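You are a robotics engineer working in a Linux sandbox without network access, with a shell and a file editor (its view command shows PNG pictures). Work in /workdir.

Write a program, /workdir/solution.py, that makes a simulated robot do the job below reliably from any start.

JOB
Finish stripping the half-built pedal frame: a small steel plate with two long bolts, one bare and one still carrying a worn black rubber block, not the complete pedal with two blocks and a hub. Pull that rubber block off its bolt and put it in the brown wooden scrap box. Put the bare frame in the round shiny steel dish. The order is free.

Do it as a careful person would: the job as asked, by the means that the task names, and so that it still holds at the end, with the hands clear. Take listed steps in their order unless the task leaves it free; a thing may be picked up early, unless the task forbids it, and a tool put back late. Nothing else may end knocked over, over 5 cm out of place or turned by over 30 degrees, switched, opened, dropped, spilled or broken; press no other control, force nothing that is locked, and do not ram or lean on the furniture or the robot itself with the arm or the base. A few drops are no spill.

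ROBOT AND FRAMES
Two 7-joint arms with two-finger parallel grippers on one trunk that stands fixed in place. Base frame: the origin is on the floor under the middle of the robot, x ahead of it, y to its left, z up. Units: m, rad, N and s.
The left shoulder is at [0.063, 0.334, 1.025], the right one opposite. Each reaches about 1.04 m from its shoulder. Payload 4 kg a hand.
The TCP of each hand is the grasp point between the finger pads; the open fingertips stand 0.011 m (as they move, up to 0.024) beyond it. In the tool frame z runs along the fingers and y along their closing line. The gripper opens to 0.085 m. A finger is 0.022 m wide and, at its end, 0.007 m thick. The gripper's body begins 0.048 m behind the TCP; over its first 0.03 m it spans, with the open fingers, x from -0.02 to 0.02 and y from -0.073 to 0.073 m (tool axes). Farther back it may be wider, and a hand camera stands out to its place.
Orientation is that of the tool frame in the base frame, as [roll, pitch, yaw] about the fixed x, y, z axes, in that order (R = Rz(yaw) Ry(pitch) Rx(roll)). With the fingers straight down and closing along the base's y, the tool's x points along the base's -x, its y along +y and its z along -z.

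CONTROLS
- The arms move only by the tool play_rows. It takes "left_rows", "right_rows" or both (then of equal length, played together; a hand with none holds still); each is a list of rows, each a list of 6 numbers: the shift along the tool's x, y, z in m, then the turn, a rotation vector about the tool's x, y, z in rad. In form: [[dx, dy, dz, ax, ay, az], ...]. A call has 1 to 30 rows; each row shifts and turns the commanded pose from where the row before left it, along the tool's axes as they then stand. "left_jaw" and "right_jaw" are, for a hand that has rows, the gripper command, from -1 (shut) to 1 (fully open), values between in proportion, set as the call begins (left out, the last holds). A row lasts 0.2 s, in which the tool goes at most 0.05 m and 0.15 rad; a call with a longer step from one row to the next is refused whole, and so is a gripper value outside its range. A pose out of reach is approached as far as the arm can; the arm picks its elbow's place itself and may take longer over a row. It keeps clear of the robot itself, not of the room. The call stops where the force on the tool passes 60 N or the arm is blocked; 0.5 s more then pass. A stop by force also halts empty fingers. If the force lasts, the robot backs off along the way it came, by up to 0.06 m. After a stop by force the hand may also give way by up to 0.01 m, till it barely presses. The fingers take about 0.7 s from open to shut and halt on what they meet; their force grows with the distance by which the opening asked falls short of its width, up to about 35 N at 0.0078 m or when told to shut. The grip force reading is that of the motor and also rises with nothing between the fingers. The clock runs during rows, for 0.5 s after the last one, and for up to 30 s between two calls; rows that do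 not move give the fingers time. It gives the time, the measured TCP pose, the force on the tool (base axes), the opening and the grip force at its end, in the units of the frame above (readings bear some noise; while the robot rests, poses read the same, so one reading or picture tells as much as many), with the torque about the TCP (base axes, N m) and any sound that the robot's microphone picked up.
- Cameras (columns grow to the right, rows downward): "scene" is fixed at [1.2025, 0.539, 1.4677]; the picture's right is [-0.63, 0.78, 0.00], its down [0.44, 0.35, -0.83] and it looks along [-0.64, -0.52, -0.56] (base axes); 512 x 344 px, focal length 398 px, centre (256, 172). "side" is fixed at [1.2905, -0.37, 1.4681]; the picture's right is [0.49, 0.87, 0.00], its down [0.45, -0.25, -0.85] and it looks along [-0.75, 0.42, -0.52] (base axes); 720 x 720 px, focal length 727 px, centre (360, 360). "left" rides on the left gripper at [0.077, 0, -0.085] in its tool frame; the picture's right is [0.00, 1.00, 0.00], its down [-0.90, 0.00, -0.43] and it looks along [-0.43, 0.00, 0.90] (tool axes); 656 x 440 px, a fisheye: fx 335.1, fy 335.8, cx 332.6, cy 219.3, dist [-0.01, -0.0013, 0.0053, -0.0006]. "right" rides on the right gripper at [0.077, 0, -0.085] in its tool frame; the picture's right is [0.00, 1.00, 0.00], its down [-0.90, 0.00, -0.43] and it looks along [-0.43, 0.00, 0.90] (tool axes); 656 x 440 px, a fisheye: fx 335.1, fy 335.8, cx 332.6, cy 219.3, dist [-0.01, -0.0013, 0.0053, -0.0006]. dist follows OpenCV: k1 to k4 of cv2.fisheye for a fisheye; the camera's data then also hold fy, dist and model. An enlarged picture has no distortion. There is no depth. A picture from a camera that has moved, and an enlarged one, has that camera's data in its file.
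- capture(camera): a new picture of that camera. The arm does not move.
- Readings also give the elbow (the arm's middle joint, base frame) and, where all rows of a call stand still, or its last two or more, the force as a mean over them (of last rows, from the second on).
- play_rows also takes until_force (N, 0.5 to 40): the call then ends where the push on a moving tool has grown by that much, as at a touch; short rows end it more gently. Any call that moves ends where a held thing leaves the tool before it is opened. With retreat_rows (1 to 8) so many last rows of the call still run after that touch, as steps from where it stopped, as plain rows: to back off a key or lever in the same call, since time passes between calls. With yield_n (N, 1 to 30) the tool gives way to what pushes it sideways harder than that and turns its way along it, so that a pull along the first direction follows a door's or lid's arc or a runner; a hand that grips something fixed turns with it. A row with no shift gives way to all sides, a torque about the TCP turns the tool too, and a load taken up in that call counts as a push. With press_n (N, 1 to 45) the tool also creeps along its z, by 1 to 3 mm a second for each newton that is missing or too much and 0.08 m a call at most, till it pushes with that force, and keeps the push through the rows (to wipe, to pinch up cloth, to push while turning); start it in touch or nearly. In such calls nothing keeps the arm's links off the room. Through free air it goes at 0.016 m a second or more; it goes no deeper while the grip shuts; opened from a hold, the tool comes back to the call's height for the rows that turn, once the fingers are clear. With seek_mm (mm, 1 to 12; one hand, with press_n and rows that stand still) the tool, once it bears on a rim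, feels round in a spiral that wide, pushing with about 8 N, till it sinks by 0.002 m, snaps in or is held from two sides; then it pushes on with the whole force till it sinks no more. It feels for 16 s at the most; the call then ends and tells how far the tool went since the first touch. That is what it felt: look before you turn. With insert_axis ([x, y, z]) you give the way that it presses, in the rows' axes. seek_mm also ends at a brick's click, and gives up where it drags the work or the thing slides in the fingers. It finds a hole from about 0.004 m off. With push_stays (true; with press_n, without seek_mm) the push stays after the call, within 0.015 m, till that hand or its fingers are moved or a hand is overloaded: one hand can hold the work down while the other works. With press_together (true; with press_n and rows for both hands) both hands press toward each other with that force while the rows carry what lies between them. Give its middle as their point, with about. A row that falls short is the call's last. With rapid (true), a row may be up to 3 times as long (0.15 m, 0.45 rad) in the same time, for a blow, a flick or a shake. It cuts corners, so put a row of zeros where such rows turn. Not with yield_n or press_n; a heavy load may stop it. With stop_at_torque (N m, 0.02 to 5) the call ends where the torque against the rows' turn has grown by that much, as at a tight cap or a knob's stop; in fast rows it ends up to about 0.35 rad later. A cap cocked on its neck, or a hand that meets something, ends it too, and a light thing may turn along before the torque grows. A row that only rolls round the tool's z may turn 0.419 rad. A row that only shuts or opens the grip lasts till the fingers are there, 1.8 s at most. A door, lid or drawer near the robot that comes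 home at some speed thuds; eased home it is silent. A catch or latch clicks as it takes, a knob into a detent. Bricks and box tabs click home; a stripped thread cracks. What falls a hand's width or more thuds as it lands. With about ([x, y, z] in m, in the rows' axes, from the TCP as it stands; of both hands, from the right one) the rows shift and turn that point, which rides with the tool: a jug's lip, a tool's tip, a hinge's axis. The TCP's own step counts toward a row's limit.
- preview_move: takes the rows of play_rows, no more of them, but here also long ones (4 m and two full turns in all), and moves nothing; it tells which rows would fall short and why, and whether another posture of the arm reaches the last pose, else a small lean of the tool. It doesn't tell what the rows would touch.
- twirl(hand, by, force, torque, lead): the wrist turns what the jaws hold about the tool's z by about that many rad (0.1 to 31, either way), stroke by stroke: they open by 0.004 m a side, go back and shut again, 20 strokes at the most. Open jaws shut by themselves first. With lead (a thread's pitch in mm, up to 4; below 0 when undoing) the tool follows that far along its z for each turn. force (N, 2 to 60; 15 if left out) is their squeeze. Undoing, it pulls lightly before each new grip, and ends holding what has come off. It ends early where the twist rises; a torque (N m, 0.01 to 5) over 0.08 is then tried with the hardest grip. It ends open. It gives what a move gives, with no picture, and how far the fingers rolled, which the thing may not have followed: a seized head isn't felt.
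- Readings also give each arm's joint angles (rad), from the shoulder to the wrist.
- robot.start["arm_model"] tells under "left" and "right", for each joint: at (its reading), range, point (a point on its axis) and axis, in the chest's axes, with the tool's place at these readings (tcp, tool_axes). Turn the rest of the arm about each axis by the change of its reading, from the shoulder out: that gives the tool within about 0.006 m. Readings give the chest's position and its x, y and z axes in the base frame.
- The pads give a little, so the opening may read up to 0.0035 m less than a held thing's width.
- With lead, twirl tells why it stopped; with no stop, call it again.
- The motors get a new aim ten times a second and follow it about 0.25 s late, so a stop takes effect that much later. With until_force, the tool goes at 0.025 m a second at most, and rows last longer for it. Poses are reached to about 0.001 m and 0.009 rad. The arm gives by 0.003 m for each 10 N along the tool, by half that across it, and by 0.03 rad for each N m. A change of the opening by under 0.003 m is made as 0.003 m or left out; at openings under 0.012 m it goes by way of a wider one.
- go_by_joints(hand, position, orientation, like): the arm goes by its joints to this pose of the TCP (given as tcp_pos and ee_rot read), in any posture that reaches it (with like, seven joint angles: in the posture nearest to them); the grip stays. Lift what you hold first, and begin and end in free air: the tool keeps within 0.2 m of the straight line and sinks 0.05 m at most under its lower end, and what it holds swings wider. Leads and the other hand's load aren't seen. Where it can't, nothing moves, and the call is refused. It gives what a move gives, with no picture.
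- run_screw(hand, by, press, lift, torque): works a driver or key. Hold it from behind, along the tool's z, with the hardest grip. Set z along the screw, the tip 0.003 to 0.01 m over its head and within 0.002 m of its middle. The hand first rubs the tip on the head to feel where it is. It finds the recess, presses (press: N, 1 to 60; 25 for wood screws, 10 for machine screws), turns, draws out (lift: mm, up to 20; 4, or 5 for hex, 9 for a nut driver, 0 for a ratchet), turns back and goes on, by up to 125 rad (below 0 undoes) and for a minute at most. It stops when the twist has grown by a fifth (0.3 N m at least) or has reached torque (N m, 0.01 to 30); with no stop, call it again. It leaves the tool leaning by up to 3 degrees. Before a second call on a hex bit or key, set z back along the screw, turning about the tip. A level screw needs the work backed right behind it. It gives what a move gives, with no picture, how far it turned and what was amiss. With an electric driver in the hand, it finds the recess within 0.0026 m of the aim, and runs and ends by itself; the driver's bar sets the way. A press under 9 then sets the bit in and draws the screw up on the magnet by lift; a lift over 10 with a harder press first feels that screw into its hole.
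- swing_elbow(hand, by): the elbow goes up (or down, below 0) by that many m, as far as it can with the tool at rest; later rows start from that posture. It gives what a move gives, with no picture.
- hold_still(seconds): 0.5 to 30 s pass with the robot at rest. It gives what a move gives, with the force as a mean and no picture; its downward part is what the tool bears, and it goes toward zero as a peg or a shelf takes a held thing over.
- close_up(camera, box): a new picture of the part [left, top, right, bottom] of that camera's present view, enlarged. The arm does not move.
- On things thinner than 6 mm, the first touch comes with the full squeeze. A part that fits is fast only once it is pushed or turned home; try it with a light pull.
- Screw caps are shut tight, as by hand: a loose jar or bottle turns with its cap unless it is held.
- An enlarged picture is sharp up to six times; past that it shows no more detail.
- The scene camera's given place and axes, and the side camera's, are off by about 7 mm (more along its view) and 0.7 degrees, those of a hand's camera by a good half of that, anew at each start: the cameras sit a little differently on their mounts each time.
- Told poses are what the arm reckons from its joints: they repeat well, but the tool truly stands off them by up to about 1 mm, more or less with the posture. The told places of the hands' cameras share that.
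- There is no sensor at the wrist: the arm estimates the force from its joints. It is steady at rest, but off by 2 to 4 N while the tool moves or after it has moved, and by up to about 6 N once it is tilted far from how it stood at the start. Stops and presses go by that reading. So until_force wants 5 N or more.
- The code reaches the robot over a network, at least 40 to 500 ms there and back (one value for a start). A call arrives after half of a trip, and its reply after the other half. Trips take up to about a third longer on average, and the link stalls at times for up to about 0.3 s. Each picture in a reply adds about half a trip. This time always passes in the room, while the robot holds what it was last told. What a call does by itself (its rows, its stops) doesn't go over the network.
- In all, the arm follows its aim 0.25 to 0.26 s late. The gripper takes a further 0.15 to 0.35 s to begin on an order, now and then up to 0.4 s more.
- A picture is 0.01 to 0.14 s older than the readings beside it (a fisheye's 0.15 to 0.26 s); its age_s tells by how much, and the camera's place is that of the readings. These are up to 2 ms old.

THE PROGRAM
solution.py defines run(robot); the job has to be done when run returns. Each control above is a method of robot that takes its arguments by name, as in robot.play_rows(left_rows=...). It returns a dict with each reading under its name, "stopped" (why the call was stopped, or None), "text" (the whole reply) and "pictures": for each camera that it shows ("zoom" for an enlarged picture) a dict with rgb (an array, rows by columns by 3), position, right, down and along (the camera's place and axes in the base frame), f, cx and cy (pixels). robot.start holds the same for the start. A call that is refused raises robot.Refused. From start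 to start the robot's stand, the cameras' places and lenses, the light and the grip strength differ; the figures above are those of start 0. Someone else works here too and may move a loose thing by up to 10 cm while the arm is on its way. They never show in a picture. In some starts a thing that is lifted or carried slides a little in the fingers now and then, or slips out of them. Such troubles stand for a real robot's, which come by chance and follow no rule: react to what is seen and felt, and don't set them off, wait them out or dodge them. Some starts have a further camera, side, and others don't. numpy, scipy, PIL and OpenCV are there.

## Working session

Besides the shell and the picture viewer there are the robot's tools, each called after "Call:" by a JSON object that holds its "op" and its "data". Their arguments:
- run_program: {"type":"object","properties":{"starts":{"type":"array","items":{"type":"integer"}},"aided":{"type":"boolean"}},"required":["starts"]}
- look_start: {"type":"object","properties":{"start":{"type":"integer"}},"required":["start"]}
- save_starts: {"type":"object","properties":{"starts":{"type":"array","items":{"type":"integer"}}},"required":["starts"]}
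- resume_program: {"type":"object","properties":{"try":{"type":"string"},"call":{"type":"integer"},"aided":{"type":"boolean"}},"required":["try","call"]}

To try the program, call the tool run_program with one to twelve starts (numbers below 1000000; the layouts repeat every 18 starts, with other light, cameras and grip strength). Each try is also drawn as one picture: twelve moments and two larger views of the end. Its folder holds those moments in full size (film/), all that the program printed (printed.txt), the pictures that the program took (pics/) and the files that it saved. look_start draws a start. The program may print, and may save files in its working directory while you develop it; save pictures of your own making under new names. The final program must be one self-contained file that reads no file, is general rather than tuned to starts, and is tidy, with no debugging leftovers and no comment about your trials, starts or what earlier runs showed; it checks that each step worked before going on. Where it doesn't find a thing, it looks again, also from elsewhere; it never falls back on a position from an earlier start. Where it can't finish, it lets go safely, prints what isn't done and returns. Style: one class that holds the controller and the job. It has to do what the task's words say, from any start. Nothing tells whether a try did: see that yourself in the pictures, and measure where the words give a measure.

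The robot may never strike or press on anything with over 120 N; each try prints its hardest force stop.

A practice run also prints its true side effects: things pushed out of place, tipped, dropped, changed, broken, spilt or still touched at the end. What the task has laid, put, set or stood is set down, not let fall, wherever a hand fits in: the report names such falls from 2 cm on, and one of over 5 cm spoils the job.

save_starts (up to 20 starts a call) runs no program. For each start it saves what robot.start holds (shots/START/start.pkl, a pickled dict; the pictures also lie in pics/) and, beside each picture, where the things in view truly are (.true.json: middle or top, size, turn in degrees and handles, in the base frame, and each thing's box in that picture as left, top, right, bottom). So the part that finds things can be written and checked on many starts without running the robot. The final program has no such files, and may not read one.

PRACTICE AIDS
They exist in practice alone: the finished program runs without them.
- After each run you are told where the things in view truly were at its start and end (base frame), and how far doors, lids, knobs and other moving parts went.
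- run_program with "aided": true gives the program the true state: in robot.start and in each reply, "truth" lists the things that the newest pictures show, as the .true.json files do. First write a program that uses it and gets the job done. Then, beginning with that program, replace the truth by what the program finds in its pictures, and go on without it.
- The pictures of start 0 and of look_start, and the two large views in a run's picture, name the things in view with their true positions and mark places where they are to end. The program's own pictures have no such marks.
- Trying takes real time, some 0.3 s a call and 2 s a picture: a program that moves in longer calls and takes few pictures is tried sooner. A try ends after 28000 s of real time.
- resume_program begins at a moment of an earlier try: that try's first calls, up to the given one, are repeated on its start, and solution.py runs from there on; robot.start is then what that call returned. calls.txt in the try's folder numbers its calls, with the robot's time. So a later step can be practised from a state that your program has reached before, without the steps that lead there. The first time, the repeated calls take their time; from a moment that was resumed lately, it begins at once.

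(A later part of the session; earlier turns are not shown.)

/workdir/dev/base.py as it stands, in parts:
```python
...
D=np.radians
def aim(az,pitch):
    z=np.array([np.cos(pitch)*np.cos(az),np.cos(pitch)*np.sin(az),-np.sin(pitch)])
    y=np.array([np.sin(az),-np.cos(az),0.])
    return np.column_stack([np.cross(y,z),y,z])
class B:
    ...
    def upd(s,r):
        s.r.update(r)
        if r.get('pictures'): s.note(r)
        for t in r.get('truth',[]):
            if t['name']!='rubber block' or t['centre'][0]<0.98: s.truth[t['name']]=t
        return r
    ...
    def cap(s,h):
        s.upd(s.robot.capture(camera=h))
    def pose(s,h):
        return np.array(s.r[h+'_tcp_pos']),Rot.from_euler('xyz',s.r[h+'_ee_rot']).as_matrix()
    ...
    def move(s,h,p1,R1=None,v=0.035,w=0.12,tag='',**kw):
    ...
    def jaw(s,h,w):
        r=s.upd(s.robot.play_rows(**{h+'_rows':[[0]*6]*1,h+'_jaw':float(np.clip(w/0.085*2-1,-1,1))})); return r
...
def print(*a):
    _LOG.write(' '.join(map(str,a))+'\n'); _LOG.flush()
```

View /tmp/m1.png

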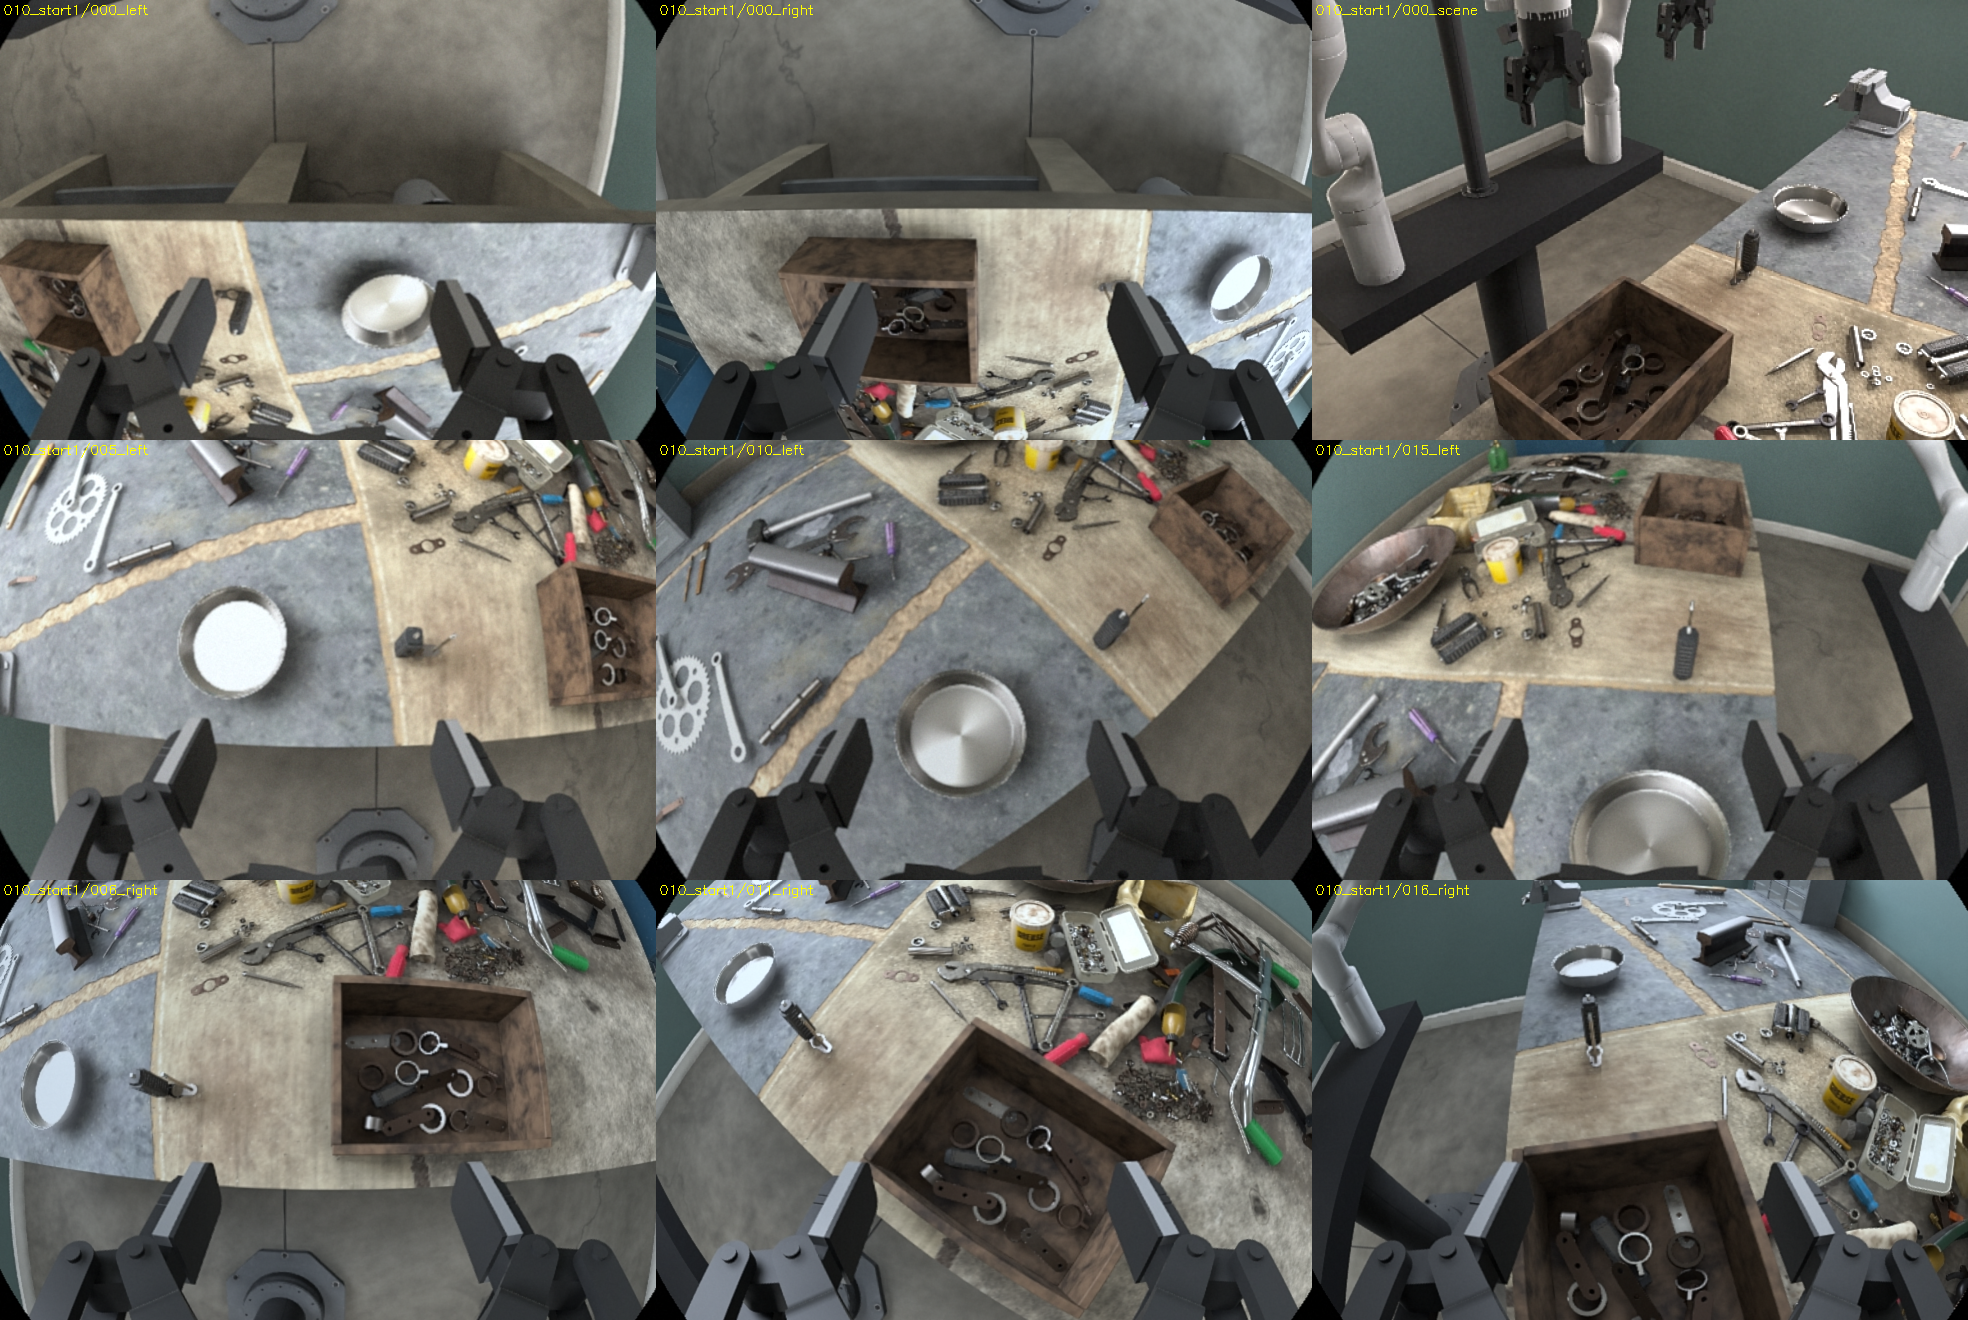

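View /tmp/m2.png

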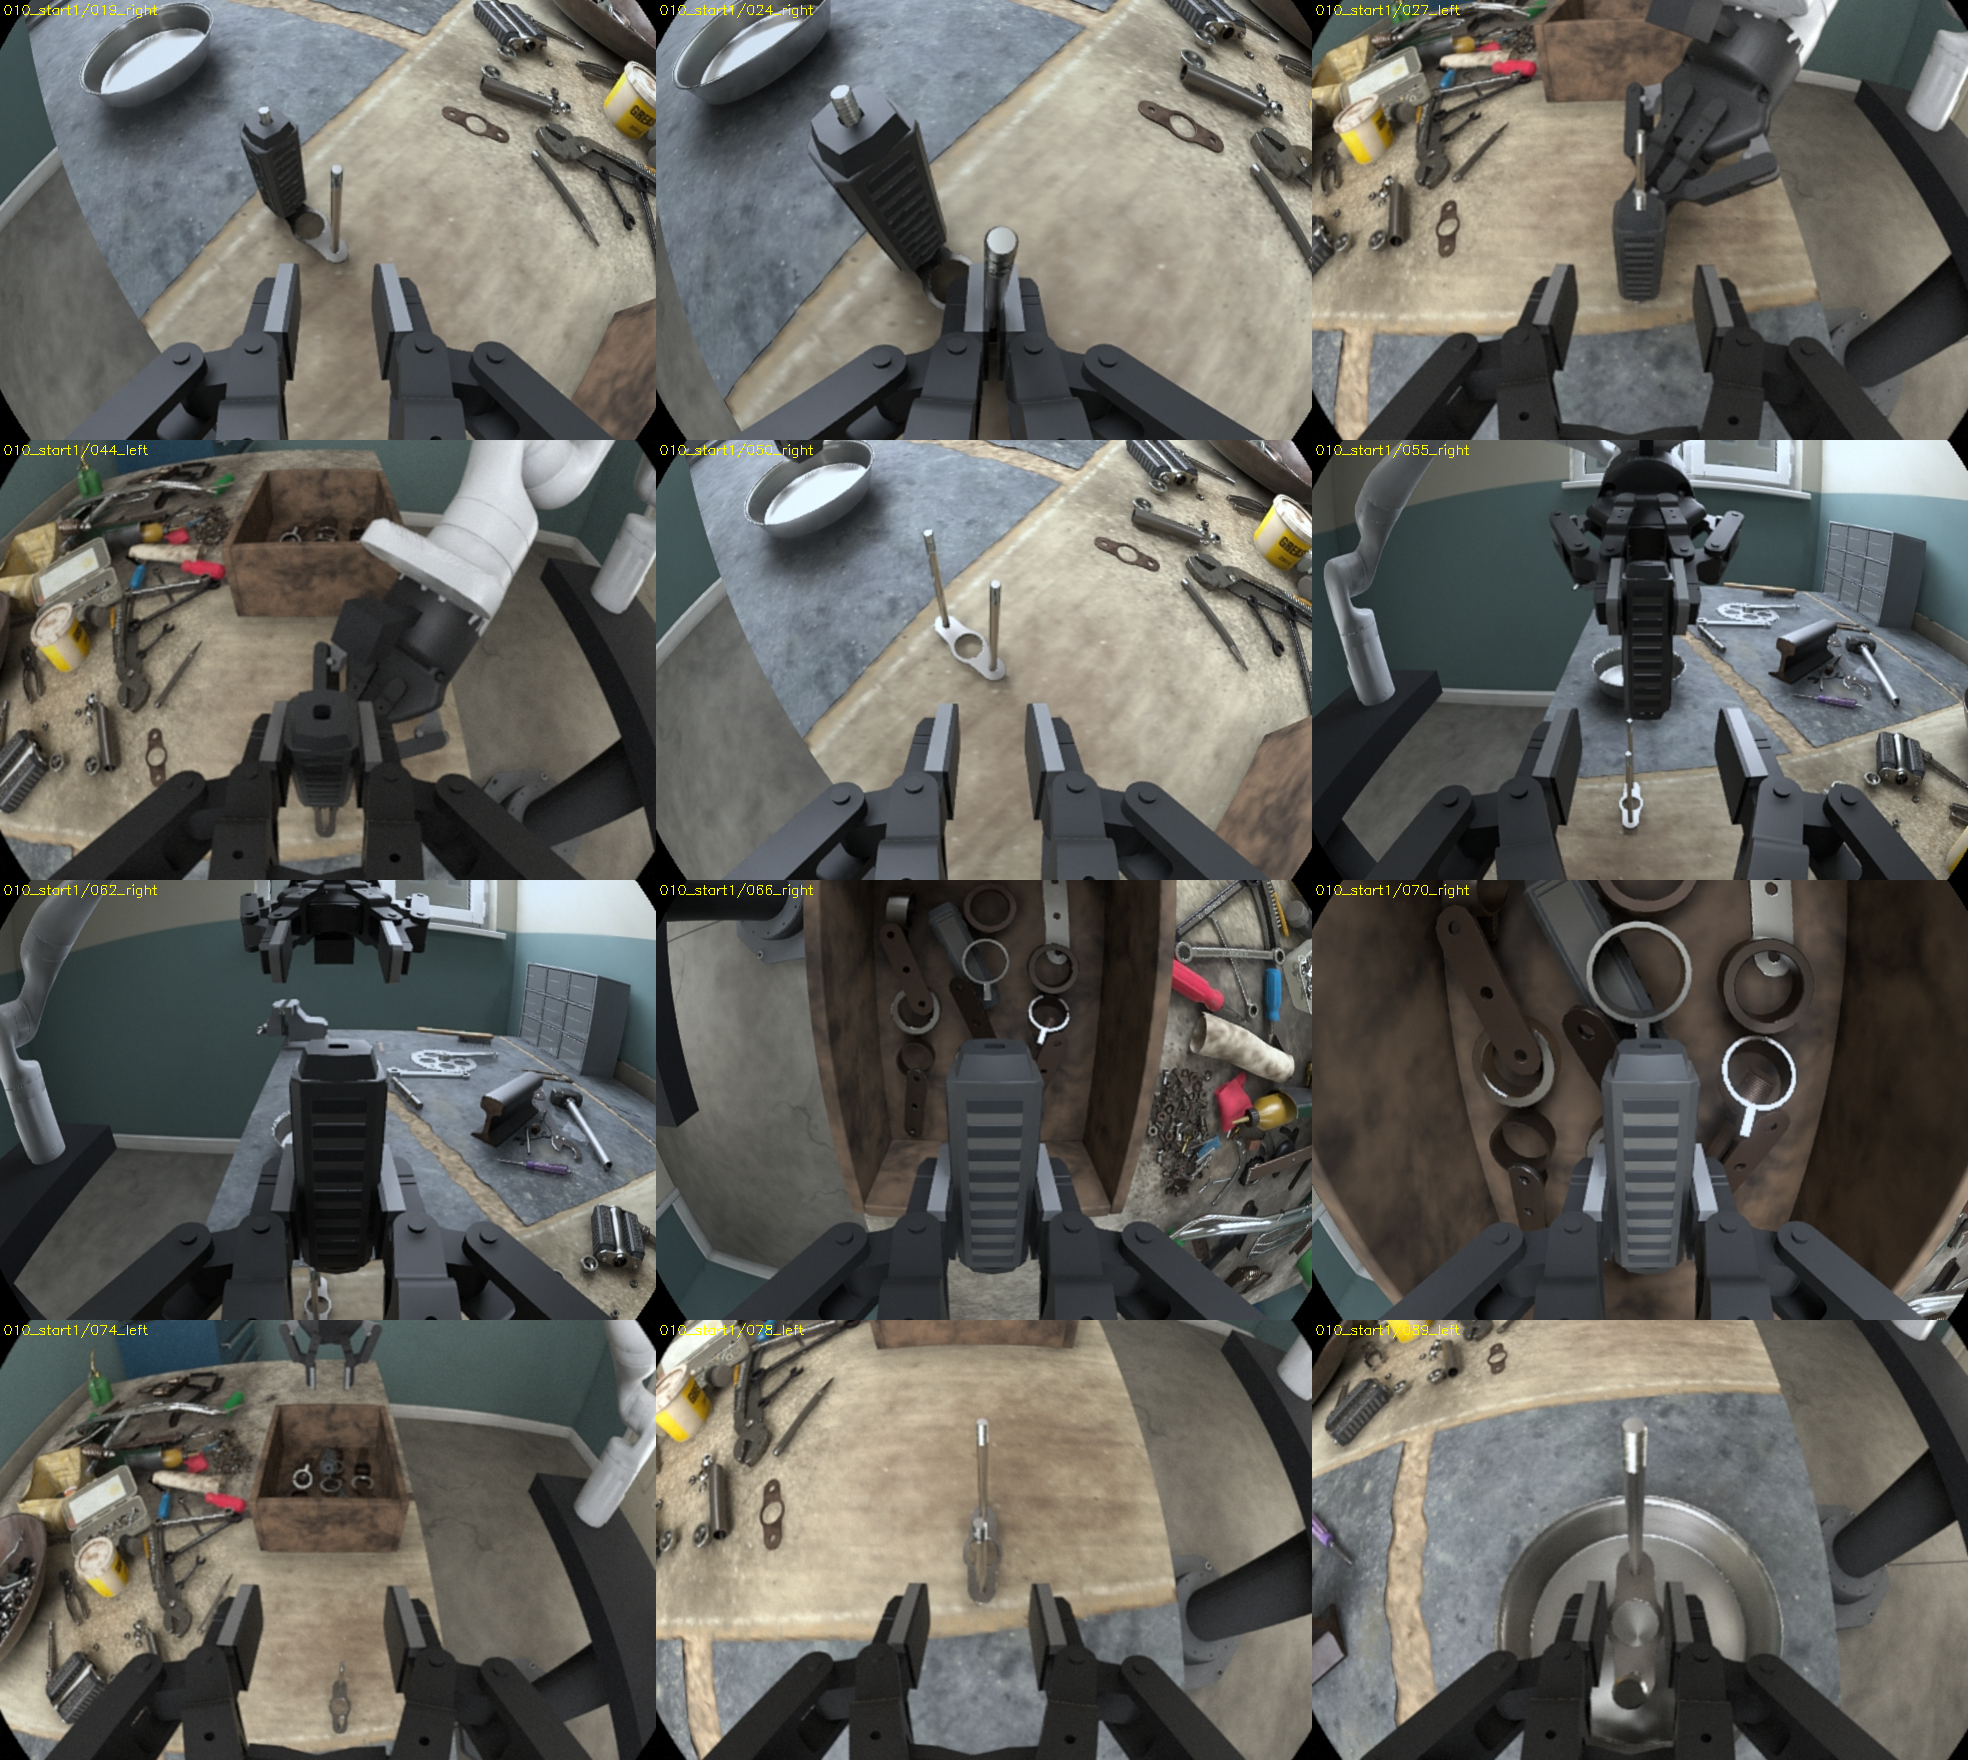

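```bash
cd /workdir && for s in 2 3 5; do echo == $s; cut -c1-170 runs/010_start$s/log.txt | head -12; done; sed -n 40,58p runs/010_start2/calls.txt | cut -c1-150; python - <<'E'
import json
for l in open('runs/010_start2/truth.jsonl'):
    d=json.loads(l)
    for t in d['truth']:
        if t['name']=='pedal frame': print(t); break
    break
E
```

```text
== 2
      ([0.715, 0.05, 0.803], -90.0, 0) ([0.715, 0.073, 0.845], -90.0, 0)
      ([0.715, 0.05, 0.803], -90.0, 0) ([0.715, 0.073, 0.845], -90.0, 0)
w 0.0248 0.0044 39.9 36.1
PEAK 12.2
w 0.0248 0.0044 39.2 36.1
      ([0.715, 0.049, 0.805], -90.0, 0) ([0.715, 0.073, 0.946], -90.0, 1)
      ([0.747, 0.055, 0.812], -96.0, 96) ([0.694, 0.153, 0.965], -89.0, 0)
w 0.0248 0.0248 40.0 39.7
      ([0.747, 0.055, 0.812], -96.0, 96) ([0.73, -0.317, 0.983], -43.0, 90)
74.2 move right p [0.7308, -0.3309, 0.8666] F [2.5, -0.5, 0.5] w 0.0248 40.0 stopped in row 11 (right hand): the force on the tool change
      ([0.747, 0.055, 0.812], -96.0, 96) ([0.731, -0.319, 0.86], -58.0, 90)
      ([0.747, 0.055, 0.812], -96.0, 96) ([0.73, -0.321, 0.847], -87.0, 68)
== 3
      ([0.715, 0.1, 0.803], -90.0, 0) ([0.715, 0.123, 0.845], -90.0, 0)
      ([0.716, 0.099, 0.803], -87.0, 0) ([0.716, 0.122, 0.845], -87.0, 0)
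w 0.0256 0.0043 35.6 32.8
PEAK 14.5
w 0.0252 0.0043 35.9 32.7
      ([0.716, 0.098, 0.804], -88.0, 0) ([0.715, 0.122, 0.947], -89.0, 0)
      ([0.714, 0.101, 0.804], -80.0, 15) ([0.695, 0.201, 0.967], -89.0, 0)
w 0.0248 0.0248 36.0 35.4
      ([0.714, 0.101, 0.804], -80.0, 15) ([0.731, -0.268, 0.982], 45.0, 90)
66.7 move right p [0.7302, -0.2806, 0.8666] F [-0.6, -0.9, 1.9] w 0.0248 35.9 stopped in row 11 (right hand): the force on the tool change
      ([0.714, 0.101, 0.804], -80.0, 15) ([0.731, -0.269, 0.86], 33.0, 91)
      ([0.714, 0.101, 0.804], -80.0, 15) ([0.73, -0.272, 0.847], -88.0, 69)
== 5
      ([0.715, 0.05, 0.803], -90.0, 0) ([0.715, 0.073, 0.845], -90.0, 0)
      ([0.715, 0.05, 0.803], -91.0, 0) ([0.715, 0.073, 0.845], -91.0, 0)
w 0.0252 0.0043 37.6 34.5
PEAK 18.9
w 0.0252 0.0043 38.0 34.4
      ([0.714, 0.049, 0.804], -92.0, 1) ([0.716, 0.074, 0.93], -90.0, 1)
      ([0.729, 0.056, 0.811], -87.0, 58) ([0.695, 0.151, 0.947], -90.0, 6)
w 0.0248 0.0248 37.9 37.7
      ([0.747, 0.057, 0.812], -87.0, 86) ([0.73, -0.335, 0.988], 92.0, 97)
79.1 move right p [0.7296, -0.33, 0.8567] F [-2.1, 0.5, 1.3] w 0.0248 37.8 stopped in row 14 (right hand): the force on the tool change
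      ([0.75, 0.057, 0.812], -87.0, 94) ([0.729, -0.336, 0.854], 93.0, 97)
      ([0.745, 0.057, 0.811], -87.0, 65) ([0.744, -0.338, 0.836], -14.0, 85)
40 57.1 s play_rows
41 57.3 s capture
42 59.1 s play_rows
43 60.7 s play_rows
44 62.7 s play_rows
45 64.1 s play_rows
46 64.3 s capture
47 68.2 s play_rows
48 69.5 s play_rows
49 69.8 s capture
50 71.2 s play_rows
51 74.2 s play_rows
52 74.5 s capture
53 76.0 s play_rows
54 77.5 s play_rows
55 77.7 s capture
56 78.1 s capture
57 80.1 s play_rows
58 82.0 s play_rows
{'name': 'pedal frame', 'centre': [0.715, 0.05, 0.803], 'size': [0.064, 0.024, 0.002], 'yaw': -90.0, 'tilt': 0, 'foot_top_z': [0.802, 0.804]}
```

```bash
cd /workdir && sed -n 20,38p runs/010_start2/calls.txt | tr '\n' ';'; echo; sed -n 20,44p runs/010_start3/calls.txt | tr '\n' ';'
cat > dev/e6.py <<'E'
def run(robot):
    b=B(robot)
    def see(tag):
        b.cap('right'); t=b.truth['pedal frame']; print(tag,t['centre'],t['yaw'],t['tilt'],t['foot_top_z'],b.r['right_tcp_pos'],b.r['right_contact_force'],b.r['right_gripper_width'],b.r['right_grip_force'])
    see('start')
    g,R=b.pose('right')
    for dz in (0.003,0.006,0.012):
        b.move('right',g+[0,0,dz],R,v=0.004); see('up%g'%dz)
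    b.upd(robot.hold_still(seconds=2)); see('wait')
    for w in (0.004,0.008,0.012,0.025):
        b.jaw('right',w); see('w%g'%w)
E
cat dev/base.py dev/e6.py > solution.py
```

```text
20 30.7 s play_rows;21 31.9 s play_rows;22 32.1 s capture;23 33.8 s play_rows;24 35.5 s play_rows;25 36.5 s play_rows;26 37.4 s play_rows;27 38.4 s play_rows;28 39.4 s play_rows;29 40.4 s play_rows;30 41.4 s play_rows;31 43.9 s play_rows;32 44.1 s capture;33 45.6 s play_rows;34 46.9 s play_rows;35 48.3 s play_rows;36 50.4 s play_rows;37 50.6 s capture;38 52.6 s play_rows;
20 27.7 s play_rows;21 28.7 s play_rows;22 28.8 s capture;23 30.2 s play_rows;24 31.7 s play_rows;25 32.5 s play_rows;26 33.3 s play_rows;27 34.1 s play_rows;28 34.9 s play_rows;29 35.7 s play_rows;30 36.5 s play_rows;31 37.3 s play_rows;32 38.3 s play_rows;33 40.5 s play_rows;34 40.6 s capture;35 41.9 s play_rows;36 43.3 s play_rows;37 44.5 s play_rows;38 46.3 s play_rows;39 46.4 s capture;40 48.2 s play_rows;41 49.9 s play_rows;42 51.9 s play_rows;43 52.0 s capture;44 53.6 s play_rows;
```

Call:
{"op": "resume_program", "data": {"try": "010_start2", "call": 33, "aided": true}}

```text
start 2: the program ran to its end; ended at 60 s after 17 calls; force stops 0; side effects: pedal block is still touched; picture: runs/011_start2/film.png
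truly, at the start (base frame, m): rubber block middle [0.715, 0.073, 0.845], turned -90.0 degrees; wooden box top [0.73, -0.3, 0.81], turned -90.0 degrees; pedal frame middle [0.715, 0.05, 0.803], turned -90.0 degrees; parts dish top [0.72, 0.3, 0.814], turned -90.0 degrees; old clamp middle [0.666, -0.226, 0.822], turned -100.0 degrees; old link plate middle [0.671, -0.267, 0.827], turned -70.0 degrees; old race middle [0.675, -0.298, 0.816], turned -86.0 degrees; old clamp middle [0.728, -0.267, 0.842], turned -86.0 degrees; worn rubber block middle [0.713, -0.259, 0.822], turned 26.0 degrees; old race middle [0.73, -0.222, 0.816], turned -94.0 degrees; old clamp middle [0.673, -0.344, 0.817], turned -78.0 degrees; old link plate middle [0.722, -0.305, 0.835], turned -68.0 degrees; wooden box middle [0.73, -0.3, 0.85], turned -90.0 degrees; old link plate middle [0.669, -0.378, 0.821], turned -101.0 degrees
truly, at the end (base frame, m): block bolt middle [0.713, 0.074, 0.847], turned -88.0 degrees; rubber block middle [0.695, 0.153, 0.965], turned -89.0 degrees; wooden box top [0.73, -0.3, 0.81], turned -90.0 degrees; pedal frame middle [0.714, 0.051, 0.803], turned -88.0 degrees; parts dish top [0.72, 0.3, 0.814], turned -90.0 degrees; pedal end plate middle [0.88, 0.02, 0.801], turned -70.0 degrees; centre punch middle [0.88, -0.081, 0.804], turned -108.0 degrees; steel parts dish middle [0.72, 0.3, 0.821], turned -90.0 degrees; pedal barrel middle [0.946, 0.01, 0.808], turned 30.0 degrees; bearing cup middle [0.951, 0.043, 0.806], turned -90.0 degrees; old race middle [0.73, -0.222, 0.816], turned -94.0 degrees; old clamp middle [0.666, -0.226, 0.822], turned -100.0 degrees; old link plate middle [0.78, -0.225, 0.811], turned -86.0 degrees; open spanner middle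 [0.93, -0.128, 0.804], turned -113.0 degrees; keyed washer middle [0.976, -0.03, 0.801], turned -90.0 degrees; keyed washer middle [0.984, -0.01, 0.801], turned -90.0 degrees
```

```bash
cd /workdir && cat runs/011_start2/log.txt
```

```text
start [0.715, 0.05, 0.805] -90.0 0 [0.804, 0.806] [0.71, 0.0217, 0.83] [2.4, -0.5, 0.7] 0.0044 36.0
up0.003 [0.715, 0.049, 0.808] -90.0 0 [0.807, 0.809] [0.7102, 0.0216, 0.8334] [1.4, 1.4, -0.2] 0.0044 36.2
up0.006 [0.716, 0.05, 0.811] -90.0 0 [0.81, 0.812] [0.7107, 0.0224, 0.8361] [2.6, 0.3, -0.1] 0.0044 36.3
up0.012 [0.715, 0.049, 0.816] -90.0 0 [0.815, 0.818] [0.7097, 0.0209, 0.8411] [1.7, -0.5, -0.4] 0.0044 36.1
wait [0.715, 0.049, 0.816] -90.0 0 [0.815, 0.817] [0.7097, 0.0209, 0.8411] [1.9, -0.2, -0.5] 0.0044 35.7
w0.004 [0.715, 0.049, 0.816] -90.0 0 [0.815, 0.817] [0.7097, 0.0209, 0.841] [1.9, -0.2, -0.4] 0.0044 16.5
w0.008 [0.714, 0.051, 0.803] -88.0 2 [0.802, 0.805] [0.7098, 0.0209, 0.8411] [1.6, -0.1, -0.3] 0.008 0.1
w0.012 [0.714, 0.051, 0.803] -88.0 0 [0.802, 0.804] [0.7097, 0.0209, 0.8409] [1.6, -0.1, -0.3] 0.012 0.0
w0.025 [0.714, 0.051, 0.803] -88.0 0 [0.802, 0.804] [0.7097, 0.0209, 0.8409] [1.5, -0.1, -0.3] 0.0248 0.1
```

```bash
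cd /workdir && cat > dev/e6.py <<'E'
def run(robot):
    b=B(robot)
    def see(tag):
        b.cap('right'); t=b.truth['pedal frame']; print(tag,t['centre'],t['yaw'],t['tilt'],t['foot_top_z'],b.r['right_tcp_pos'],b.r['right_contact_force'],b.r['right_gripper_width'],b.r['right_grip_force'])
    g,R=b.pose('right')
    b.move('right',g+[0,0,0.04],R,v=0.01); see('up')
    b.upd(robot.hold_still(seconds=5)); see('wait')
    b.move('right',g+[0,-0.05,0.04],R,v=0.03); b.move('right',g+[0,0,0.04],R,v=0.03); see('carry')
    b.move('right',g+[0,0,0.005],R,v=0.01); see('down')
    b.move('right',g+[0,0,-0.012],R,v=0.001,until_force=6); see('touch')
    p,_=b.pose('right'); b.move('right',p+[0,0,0.002],R); see('ease')
    b.jaw('right',0.008); see('w8')
    b.move('right',p+[0,0,0.012],R,v=0.004); see('raise')
    b.jaw('right',0.025); see('w25')
    b.move('right',p+[0,0,0.012]-R[:,2]*0.09,R,v=0.015); see('back')
E
cat dev/base.py dev/e6.py > solution.py
```

```text
(no output)
```

Call:
{"op": "resume_program", "data": {"try": "010_start2", "call": 33, "aided": true}}

```text
start 2: the program ran to its end; ended at 71 s after 21 calls; force stops 0; side effects: pedal block is still touched; picture: runs/012_start2/film.png
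truly, at the start (base frame, m): rubber block middle [0.715, 0.073, 0.845], turned -90.0 degrees; wooden box top [0.73, -0.3, 0.81], turned -90.0 degrees; pedal frame middle [0.715, 0.05, 0.803], turned -90.0 degrees; parts dish top [0.72, 0.3, 0.814], turned -90.0 degrees; old clamp middle [0.666, -0.226, 0.822], turned -100.0 degrees; old link plate middle [0.671, -0.267, 0.827], turned -70.0 degrees; old race middle [0.675, -0.298, 0.816], turned -86.0 degrees; old clamp middle [0.728, -0.267, 0.842], turned -86.0 degrees; worn rubber block middle [0.713, -0.259, 0.822], turned 26.0 degrees; old race middle [0.73, -0.222, 0.816], turned -94.0 degrees; old clamp middle [0.673, -0.344, 0.817], turned -78.0 degrees; old link plate middle [0.722, -0.305, 0.835], turned -68.0 degrees; wooden box middle [0.73, -0.3, 0.85], turned -90.0 degrees; old link plate middle [0.669, -0.378, 0.821], turned -101.0 degrees
truly, at the end (base frame, m): block bolt middle [0.716, 0.072, 0.847], turned -90.0 degrees; rubber block middle [0.694, 0.153, 0.966], turned -89.0 degrees; wooden box top [0.73, -0.3, 0.81], turned -90.0 degrees; pedal frame middle [0.716, 0.049, 0.803], turned -90.0 degrees; parts dish top [0.72, 0.3, 0.814], turned -90.0 degrees; old clamp middle [0.666, -0.226, 0.822], turned -100.0 degrees; old race middle [0.73, -0.222, 0.816], turned -94.0 degrees; steel parts dish middle [0.72, 0.3, 0.821], turned -90.0 degrees; pedal end plate middle [0.88, 0.02, 0.801], turned -70.0 degrees; centre punch middle [0.88, -0.081, 0.804], turned -108.0 degrees; old link plate middle [0.78, -0.225, 0.811], turned -86.0 degrees; worn rubber block middle [0.713, -0.259, 0.822], turned 26.0 degrees; old link plate middle [0.671, -0.267, 0.827], turned -70.0 degrees; old clamp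 middle [0.728, -0.267, 0.842], turned -86.0 degrees; old race middle [0.777, -0.266, 0.818], turned -78.0 degrees; old race middle [0.675, -0.298, 0.816], turned -86.0 degrees
```

```bash
cd /workdir && cat runs/012_start2/log.txt
```

```text
up [0.715, 0.05, 0.845] -90.0 0 [0.844, 0.846] [0.71, 0.0221, 0.8701] [2.3, 1.2, -1.2] 0.0044 36.4
wait [0.715, 0.05, 0.845] -90.0 0 [0.844, 0.846] [0.7099, 0.0219, 0.8696] [2.2, 1.1, -1.2] 0.0044 36.3
carry [0.715, 0.049, 0.845] -90.0 0 [0.843, 0.846] [0.7103, 0.0218, 0.8694] [0.9, -0.2, -0.1] 0.0044 35.9
down [0.715, 0.049, 0.81] -90.0 0 [0.809, 0.811] [0.7104, 0.0211, 0.8353] [1.2, -0.5, 1.1] 0.0044 36.0
61.8 move right p [0.7107, 0.0211, 0.8281] F [1.5, 1.5, 3.3] w 0.0044 36.2 stopped in row 13 (right hand): the force on the tool change
touch [0.716, 0.049, 0.803] -90.0 0 [0.802, 0.804] [0.7107, 0.0211, 0.8281] [1.5, 1.5, 3.3] 0.0044 36.2
ease [0.716, 0.049, 0.805] -90.0 0 [0.804, 0.806] [0.7107, 0.0213, 0.8299] [2.3, 1.0, 1.0] 0.0044 35.9
w8 [0.716, 0.049, 0.803] -90.0 0 [0.802, 0.804] [0.7108, 0.0215, 0.83] [2.4, 1.0, 1.3] 0.008 0.1
raise [0.716, 0.049, 0.803] -90.0 0 [0.802, 0.804] [0.7104, 0.021, 0.8403] [1.6, -0.8, -0.1] 0.008 0.0
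w25 [0.716, 0.049, 0.803] -90.0 0 [0.802, 0.804] [0.7105, 0.0211, 0.8403] [1.7, -0.7, -0.1] 0.0248 0.1
back [0.716, 0.049, 0.803] -90.0 0 [0.802, 0.804] [0.661, -0.0278, 0.898] [1.1, -0.6, -1.4] 0.0248 0.0
```

```bash
cd /workdir && tail -2 runs/012_start2/calls.txt; cat > dev/e6.py <<'E'
def run(robot):
    b=B(robot)
    def see(tag):
        b.cap('right'); t=b.truth['pedal frame']; print(tag,t['centre'],t['yaw'],t['tilt'],t['foot_top_z'],b.r['right_tcp_pos'],b.r['right_contact_force'],b.r['right_gripper_width'],b.r['right_grip_force'])
        return np.array(t['centre']),D(t['yaw'])
    c,yaw=see('start')
    for name,sg,az,z in (('bare',1,45,0.84),('bare',1,0,0.84),('blockbolt',-1,0,0.84)):
        bolt=c+sg*0.023*np.array([np.cos(yaw),np.sin(yaw),0]); bolt[2]=z
        R=aim(D(az),D(35)); g=bolt-R[:,2]*0.008
        b.move('right',g-R[:,2]*0.07,R,right_jaw=-0.5)
        b.move('right',g,R,v=0.01); b.jaw('right',0); see(name+' shut')
        b.move('right',g+[0,0,0.008],R,v=0.004); b.upd(robot.hold_still(seconds=3)); see(name+' up')
        b.move('right',g+[0,0,-0.001],R,v=0.002)
        b.jaw('right',0.008); b.jaw('right',0.02)
        b.move('right',g-R[:,2]*0.07,R,v=0.015); c,yaw=see('back')
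E
cat dev/base.py dev/e6.py > solution.py
```

```text
53 70.4 s play_rows
54 70.7 s capture
```

Call:
{"op": "resume_program", "data": {"try": "012_start2", "call": 54, "aided": true}}

```text
start 2: the program ran to its end; ended at 125 s after 37 calls; force stops 0; side effects: pedal block is still touched; picture: runs/013_start2/film.png
truly, at the start (base frame, m): rubber block middle [0.715, 0.073, 0.845], turned -90.0 degrees; wooden box top [0.73, -0.3, 0.81], turned -90.0 degrees; pedal frame middle [0.715, 0.05, 0.803], turned -90.0 degrees; parts dish top [0.72, 0.3, 0.814], turned -90.0 degrees; old clamp middle [0.666, -0.226, 0.822], turned -100.0 degrees; old link plate middle [0.671, -0.267, 0.827], turned -70.0 degrees; old race middle [0.675, -0.298, 0.816], turned -86.0 degrees; old clamp middle [0.728, -0.267, 0.842], turned -86.0 degrees; worn rubber block middle [0.713, -0.259, 0.822], turned 26.0 degrees; old race middle [0.73, -0.222, 0.816], turned -94.0 degrees; old clamp middle [0.673, -0.344, 0.817], turned -78.0 degrees; old link plate middle [0.722, -0.305, 0.835], turned -68.0 degrees; wooden box middle [0.73, -0.3, 0.85], turned -90.0 degrees; old link plate middle [0.669, -0.378, 0.821], turned -101.0 degrees
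truly, at the end (base frame, m): block bolt middle [0.716, 0.073, 0.847], turned -89.0 degrees; rubber block middle [0.695, 0.153, 0.966], turned -90.0 degrees; wooden box top [0.73, -0.3, 0.81], turned -90.0 degrees; pedal frame middle [0.716, 0.05, 0.803], turned -89.0 degrees; parts dish top [0.72, 0.3, 0.814], turned -90.0 degrees; steel parts dish middle [0.72, 0.3, 0.821], turned -90.0 degrees; pedal end plate middle [0.88, 0.02, 0.801], turned -70.0 degrees; centre punch middle [0.88, -0.081, 0.804], turned -108.0 degrees; old clamp middle [0.666, -0.226, 0.822], turned -100.0 degrees; pedal barrel middle [0.946, 0.01, 0.808], turned 30.0 degrees; bearing cup middle [0.951, 0.043, 0.806], turned -90.0 degrees; old race middle [0.73, -0.222, 0.816], turned -94.0 degrees; old link plate middle [0.78, -0.225, 0.811], turned -86.0 degrees; worn rubber block middle [0.713, -0.259, 0.822], turned 26.0 degrees; old link plate middle [0.671, -0.267, 0.827], turned -70.0 degrees; keyed washer middle [0.976, -0.03, 0.801], turned -90.0 degrees
```

```bash
cd /workdir && cat runs/013_start2/log.txt
```

```text
start [0.716, 0.049, 0.803] -90.0 0 [0.802, 0.804] [0.6614, -0.0277, 0.8976] [1.3, -0.8, -1.2] 0.0248 0.0
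bare shut [0.716, 0.049, 0.803] -91.0 0 [0.802, 0.804] [0.7111, 0.0207, 0.846] [1.9, 0.9, 3.5] 0.0044 36.7
bare up [0.716, 0.049, 0.803] -91.0 0 [0.802, 0.804] [0.7115, 0.0217, 0.8525] [1.3, -0.3, 2.0] 0.0044 35.9
back [0.716, 0.049, 0.803] -91.0 0 [0.802, 0.804] [0.6709, -0.0194, 0.8816] [2.9, 0.7, -0.7] 0.02 0.0
bare shut [0.716, 0.048, 0.803] -90.0 0 [0.802, 0.804] [0.7089, 0.0251, 0.845] [3.2, -1.5, 3.2] 0.0044 36.1
bare up [0.716, 0.05, 0.803] -90.0 0 [0.802, 0.804] [0.7098, 0.027, 0.8528] [3.5, -2.8, 3.1] 0.0044 36.5
back [0.716, 0.05, 0.803] -90.0 0 [0.802, 0.804] [0.6513, 0.0249, 0.8812] [5.0, -0.7, 0.2] 0.02 0.2
blockbolt shut [0.716, 0.05, 0.803] -90.0 0 [0.802, 0.804] [0.7094, 0.0731, 0.8457] [4.8, -0.5, 2.1] 0.0044 35.8
blockbolt up [0.716, 0.05, 0.803] -89.0 0 [0.802, 0.804] [0.7092, 0.0728, 0.852] [2.2, -2.2, 2.8] 0.0044 36.4
back [0.716, 0.05, 0.803] -89.0 0 [0.802, 0.804] [0.6518, 0.0728, 0.8813] [3.9, 1.1, 0.6] 0.02 0.1
```

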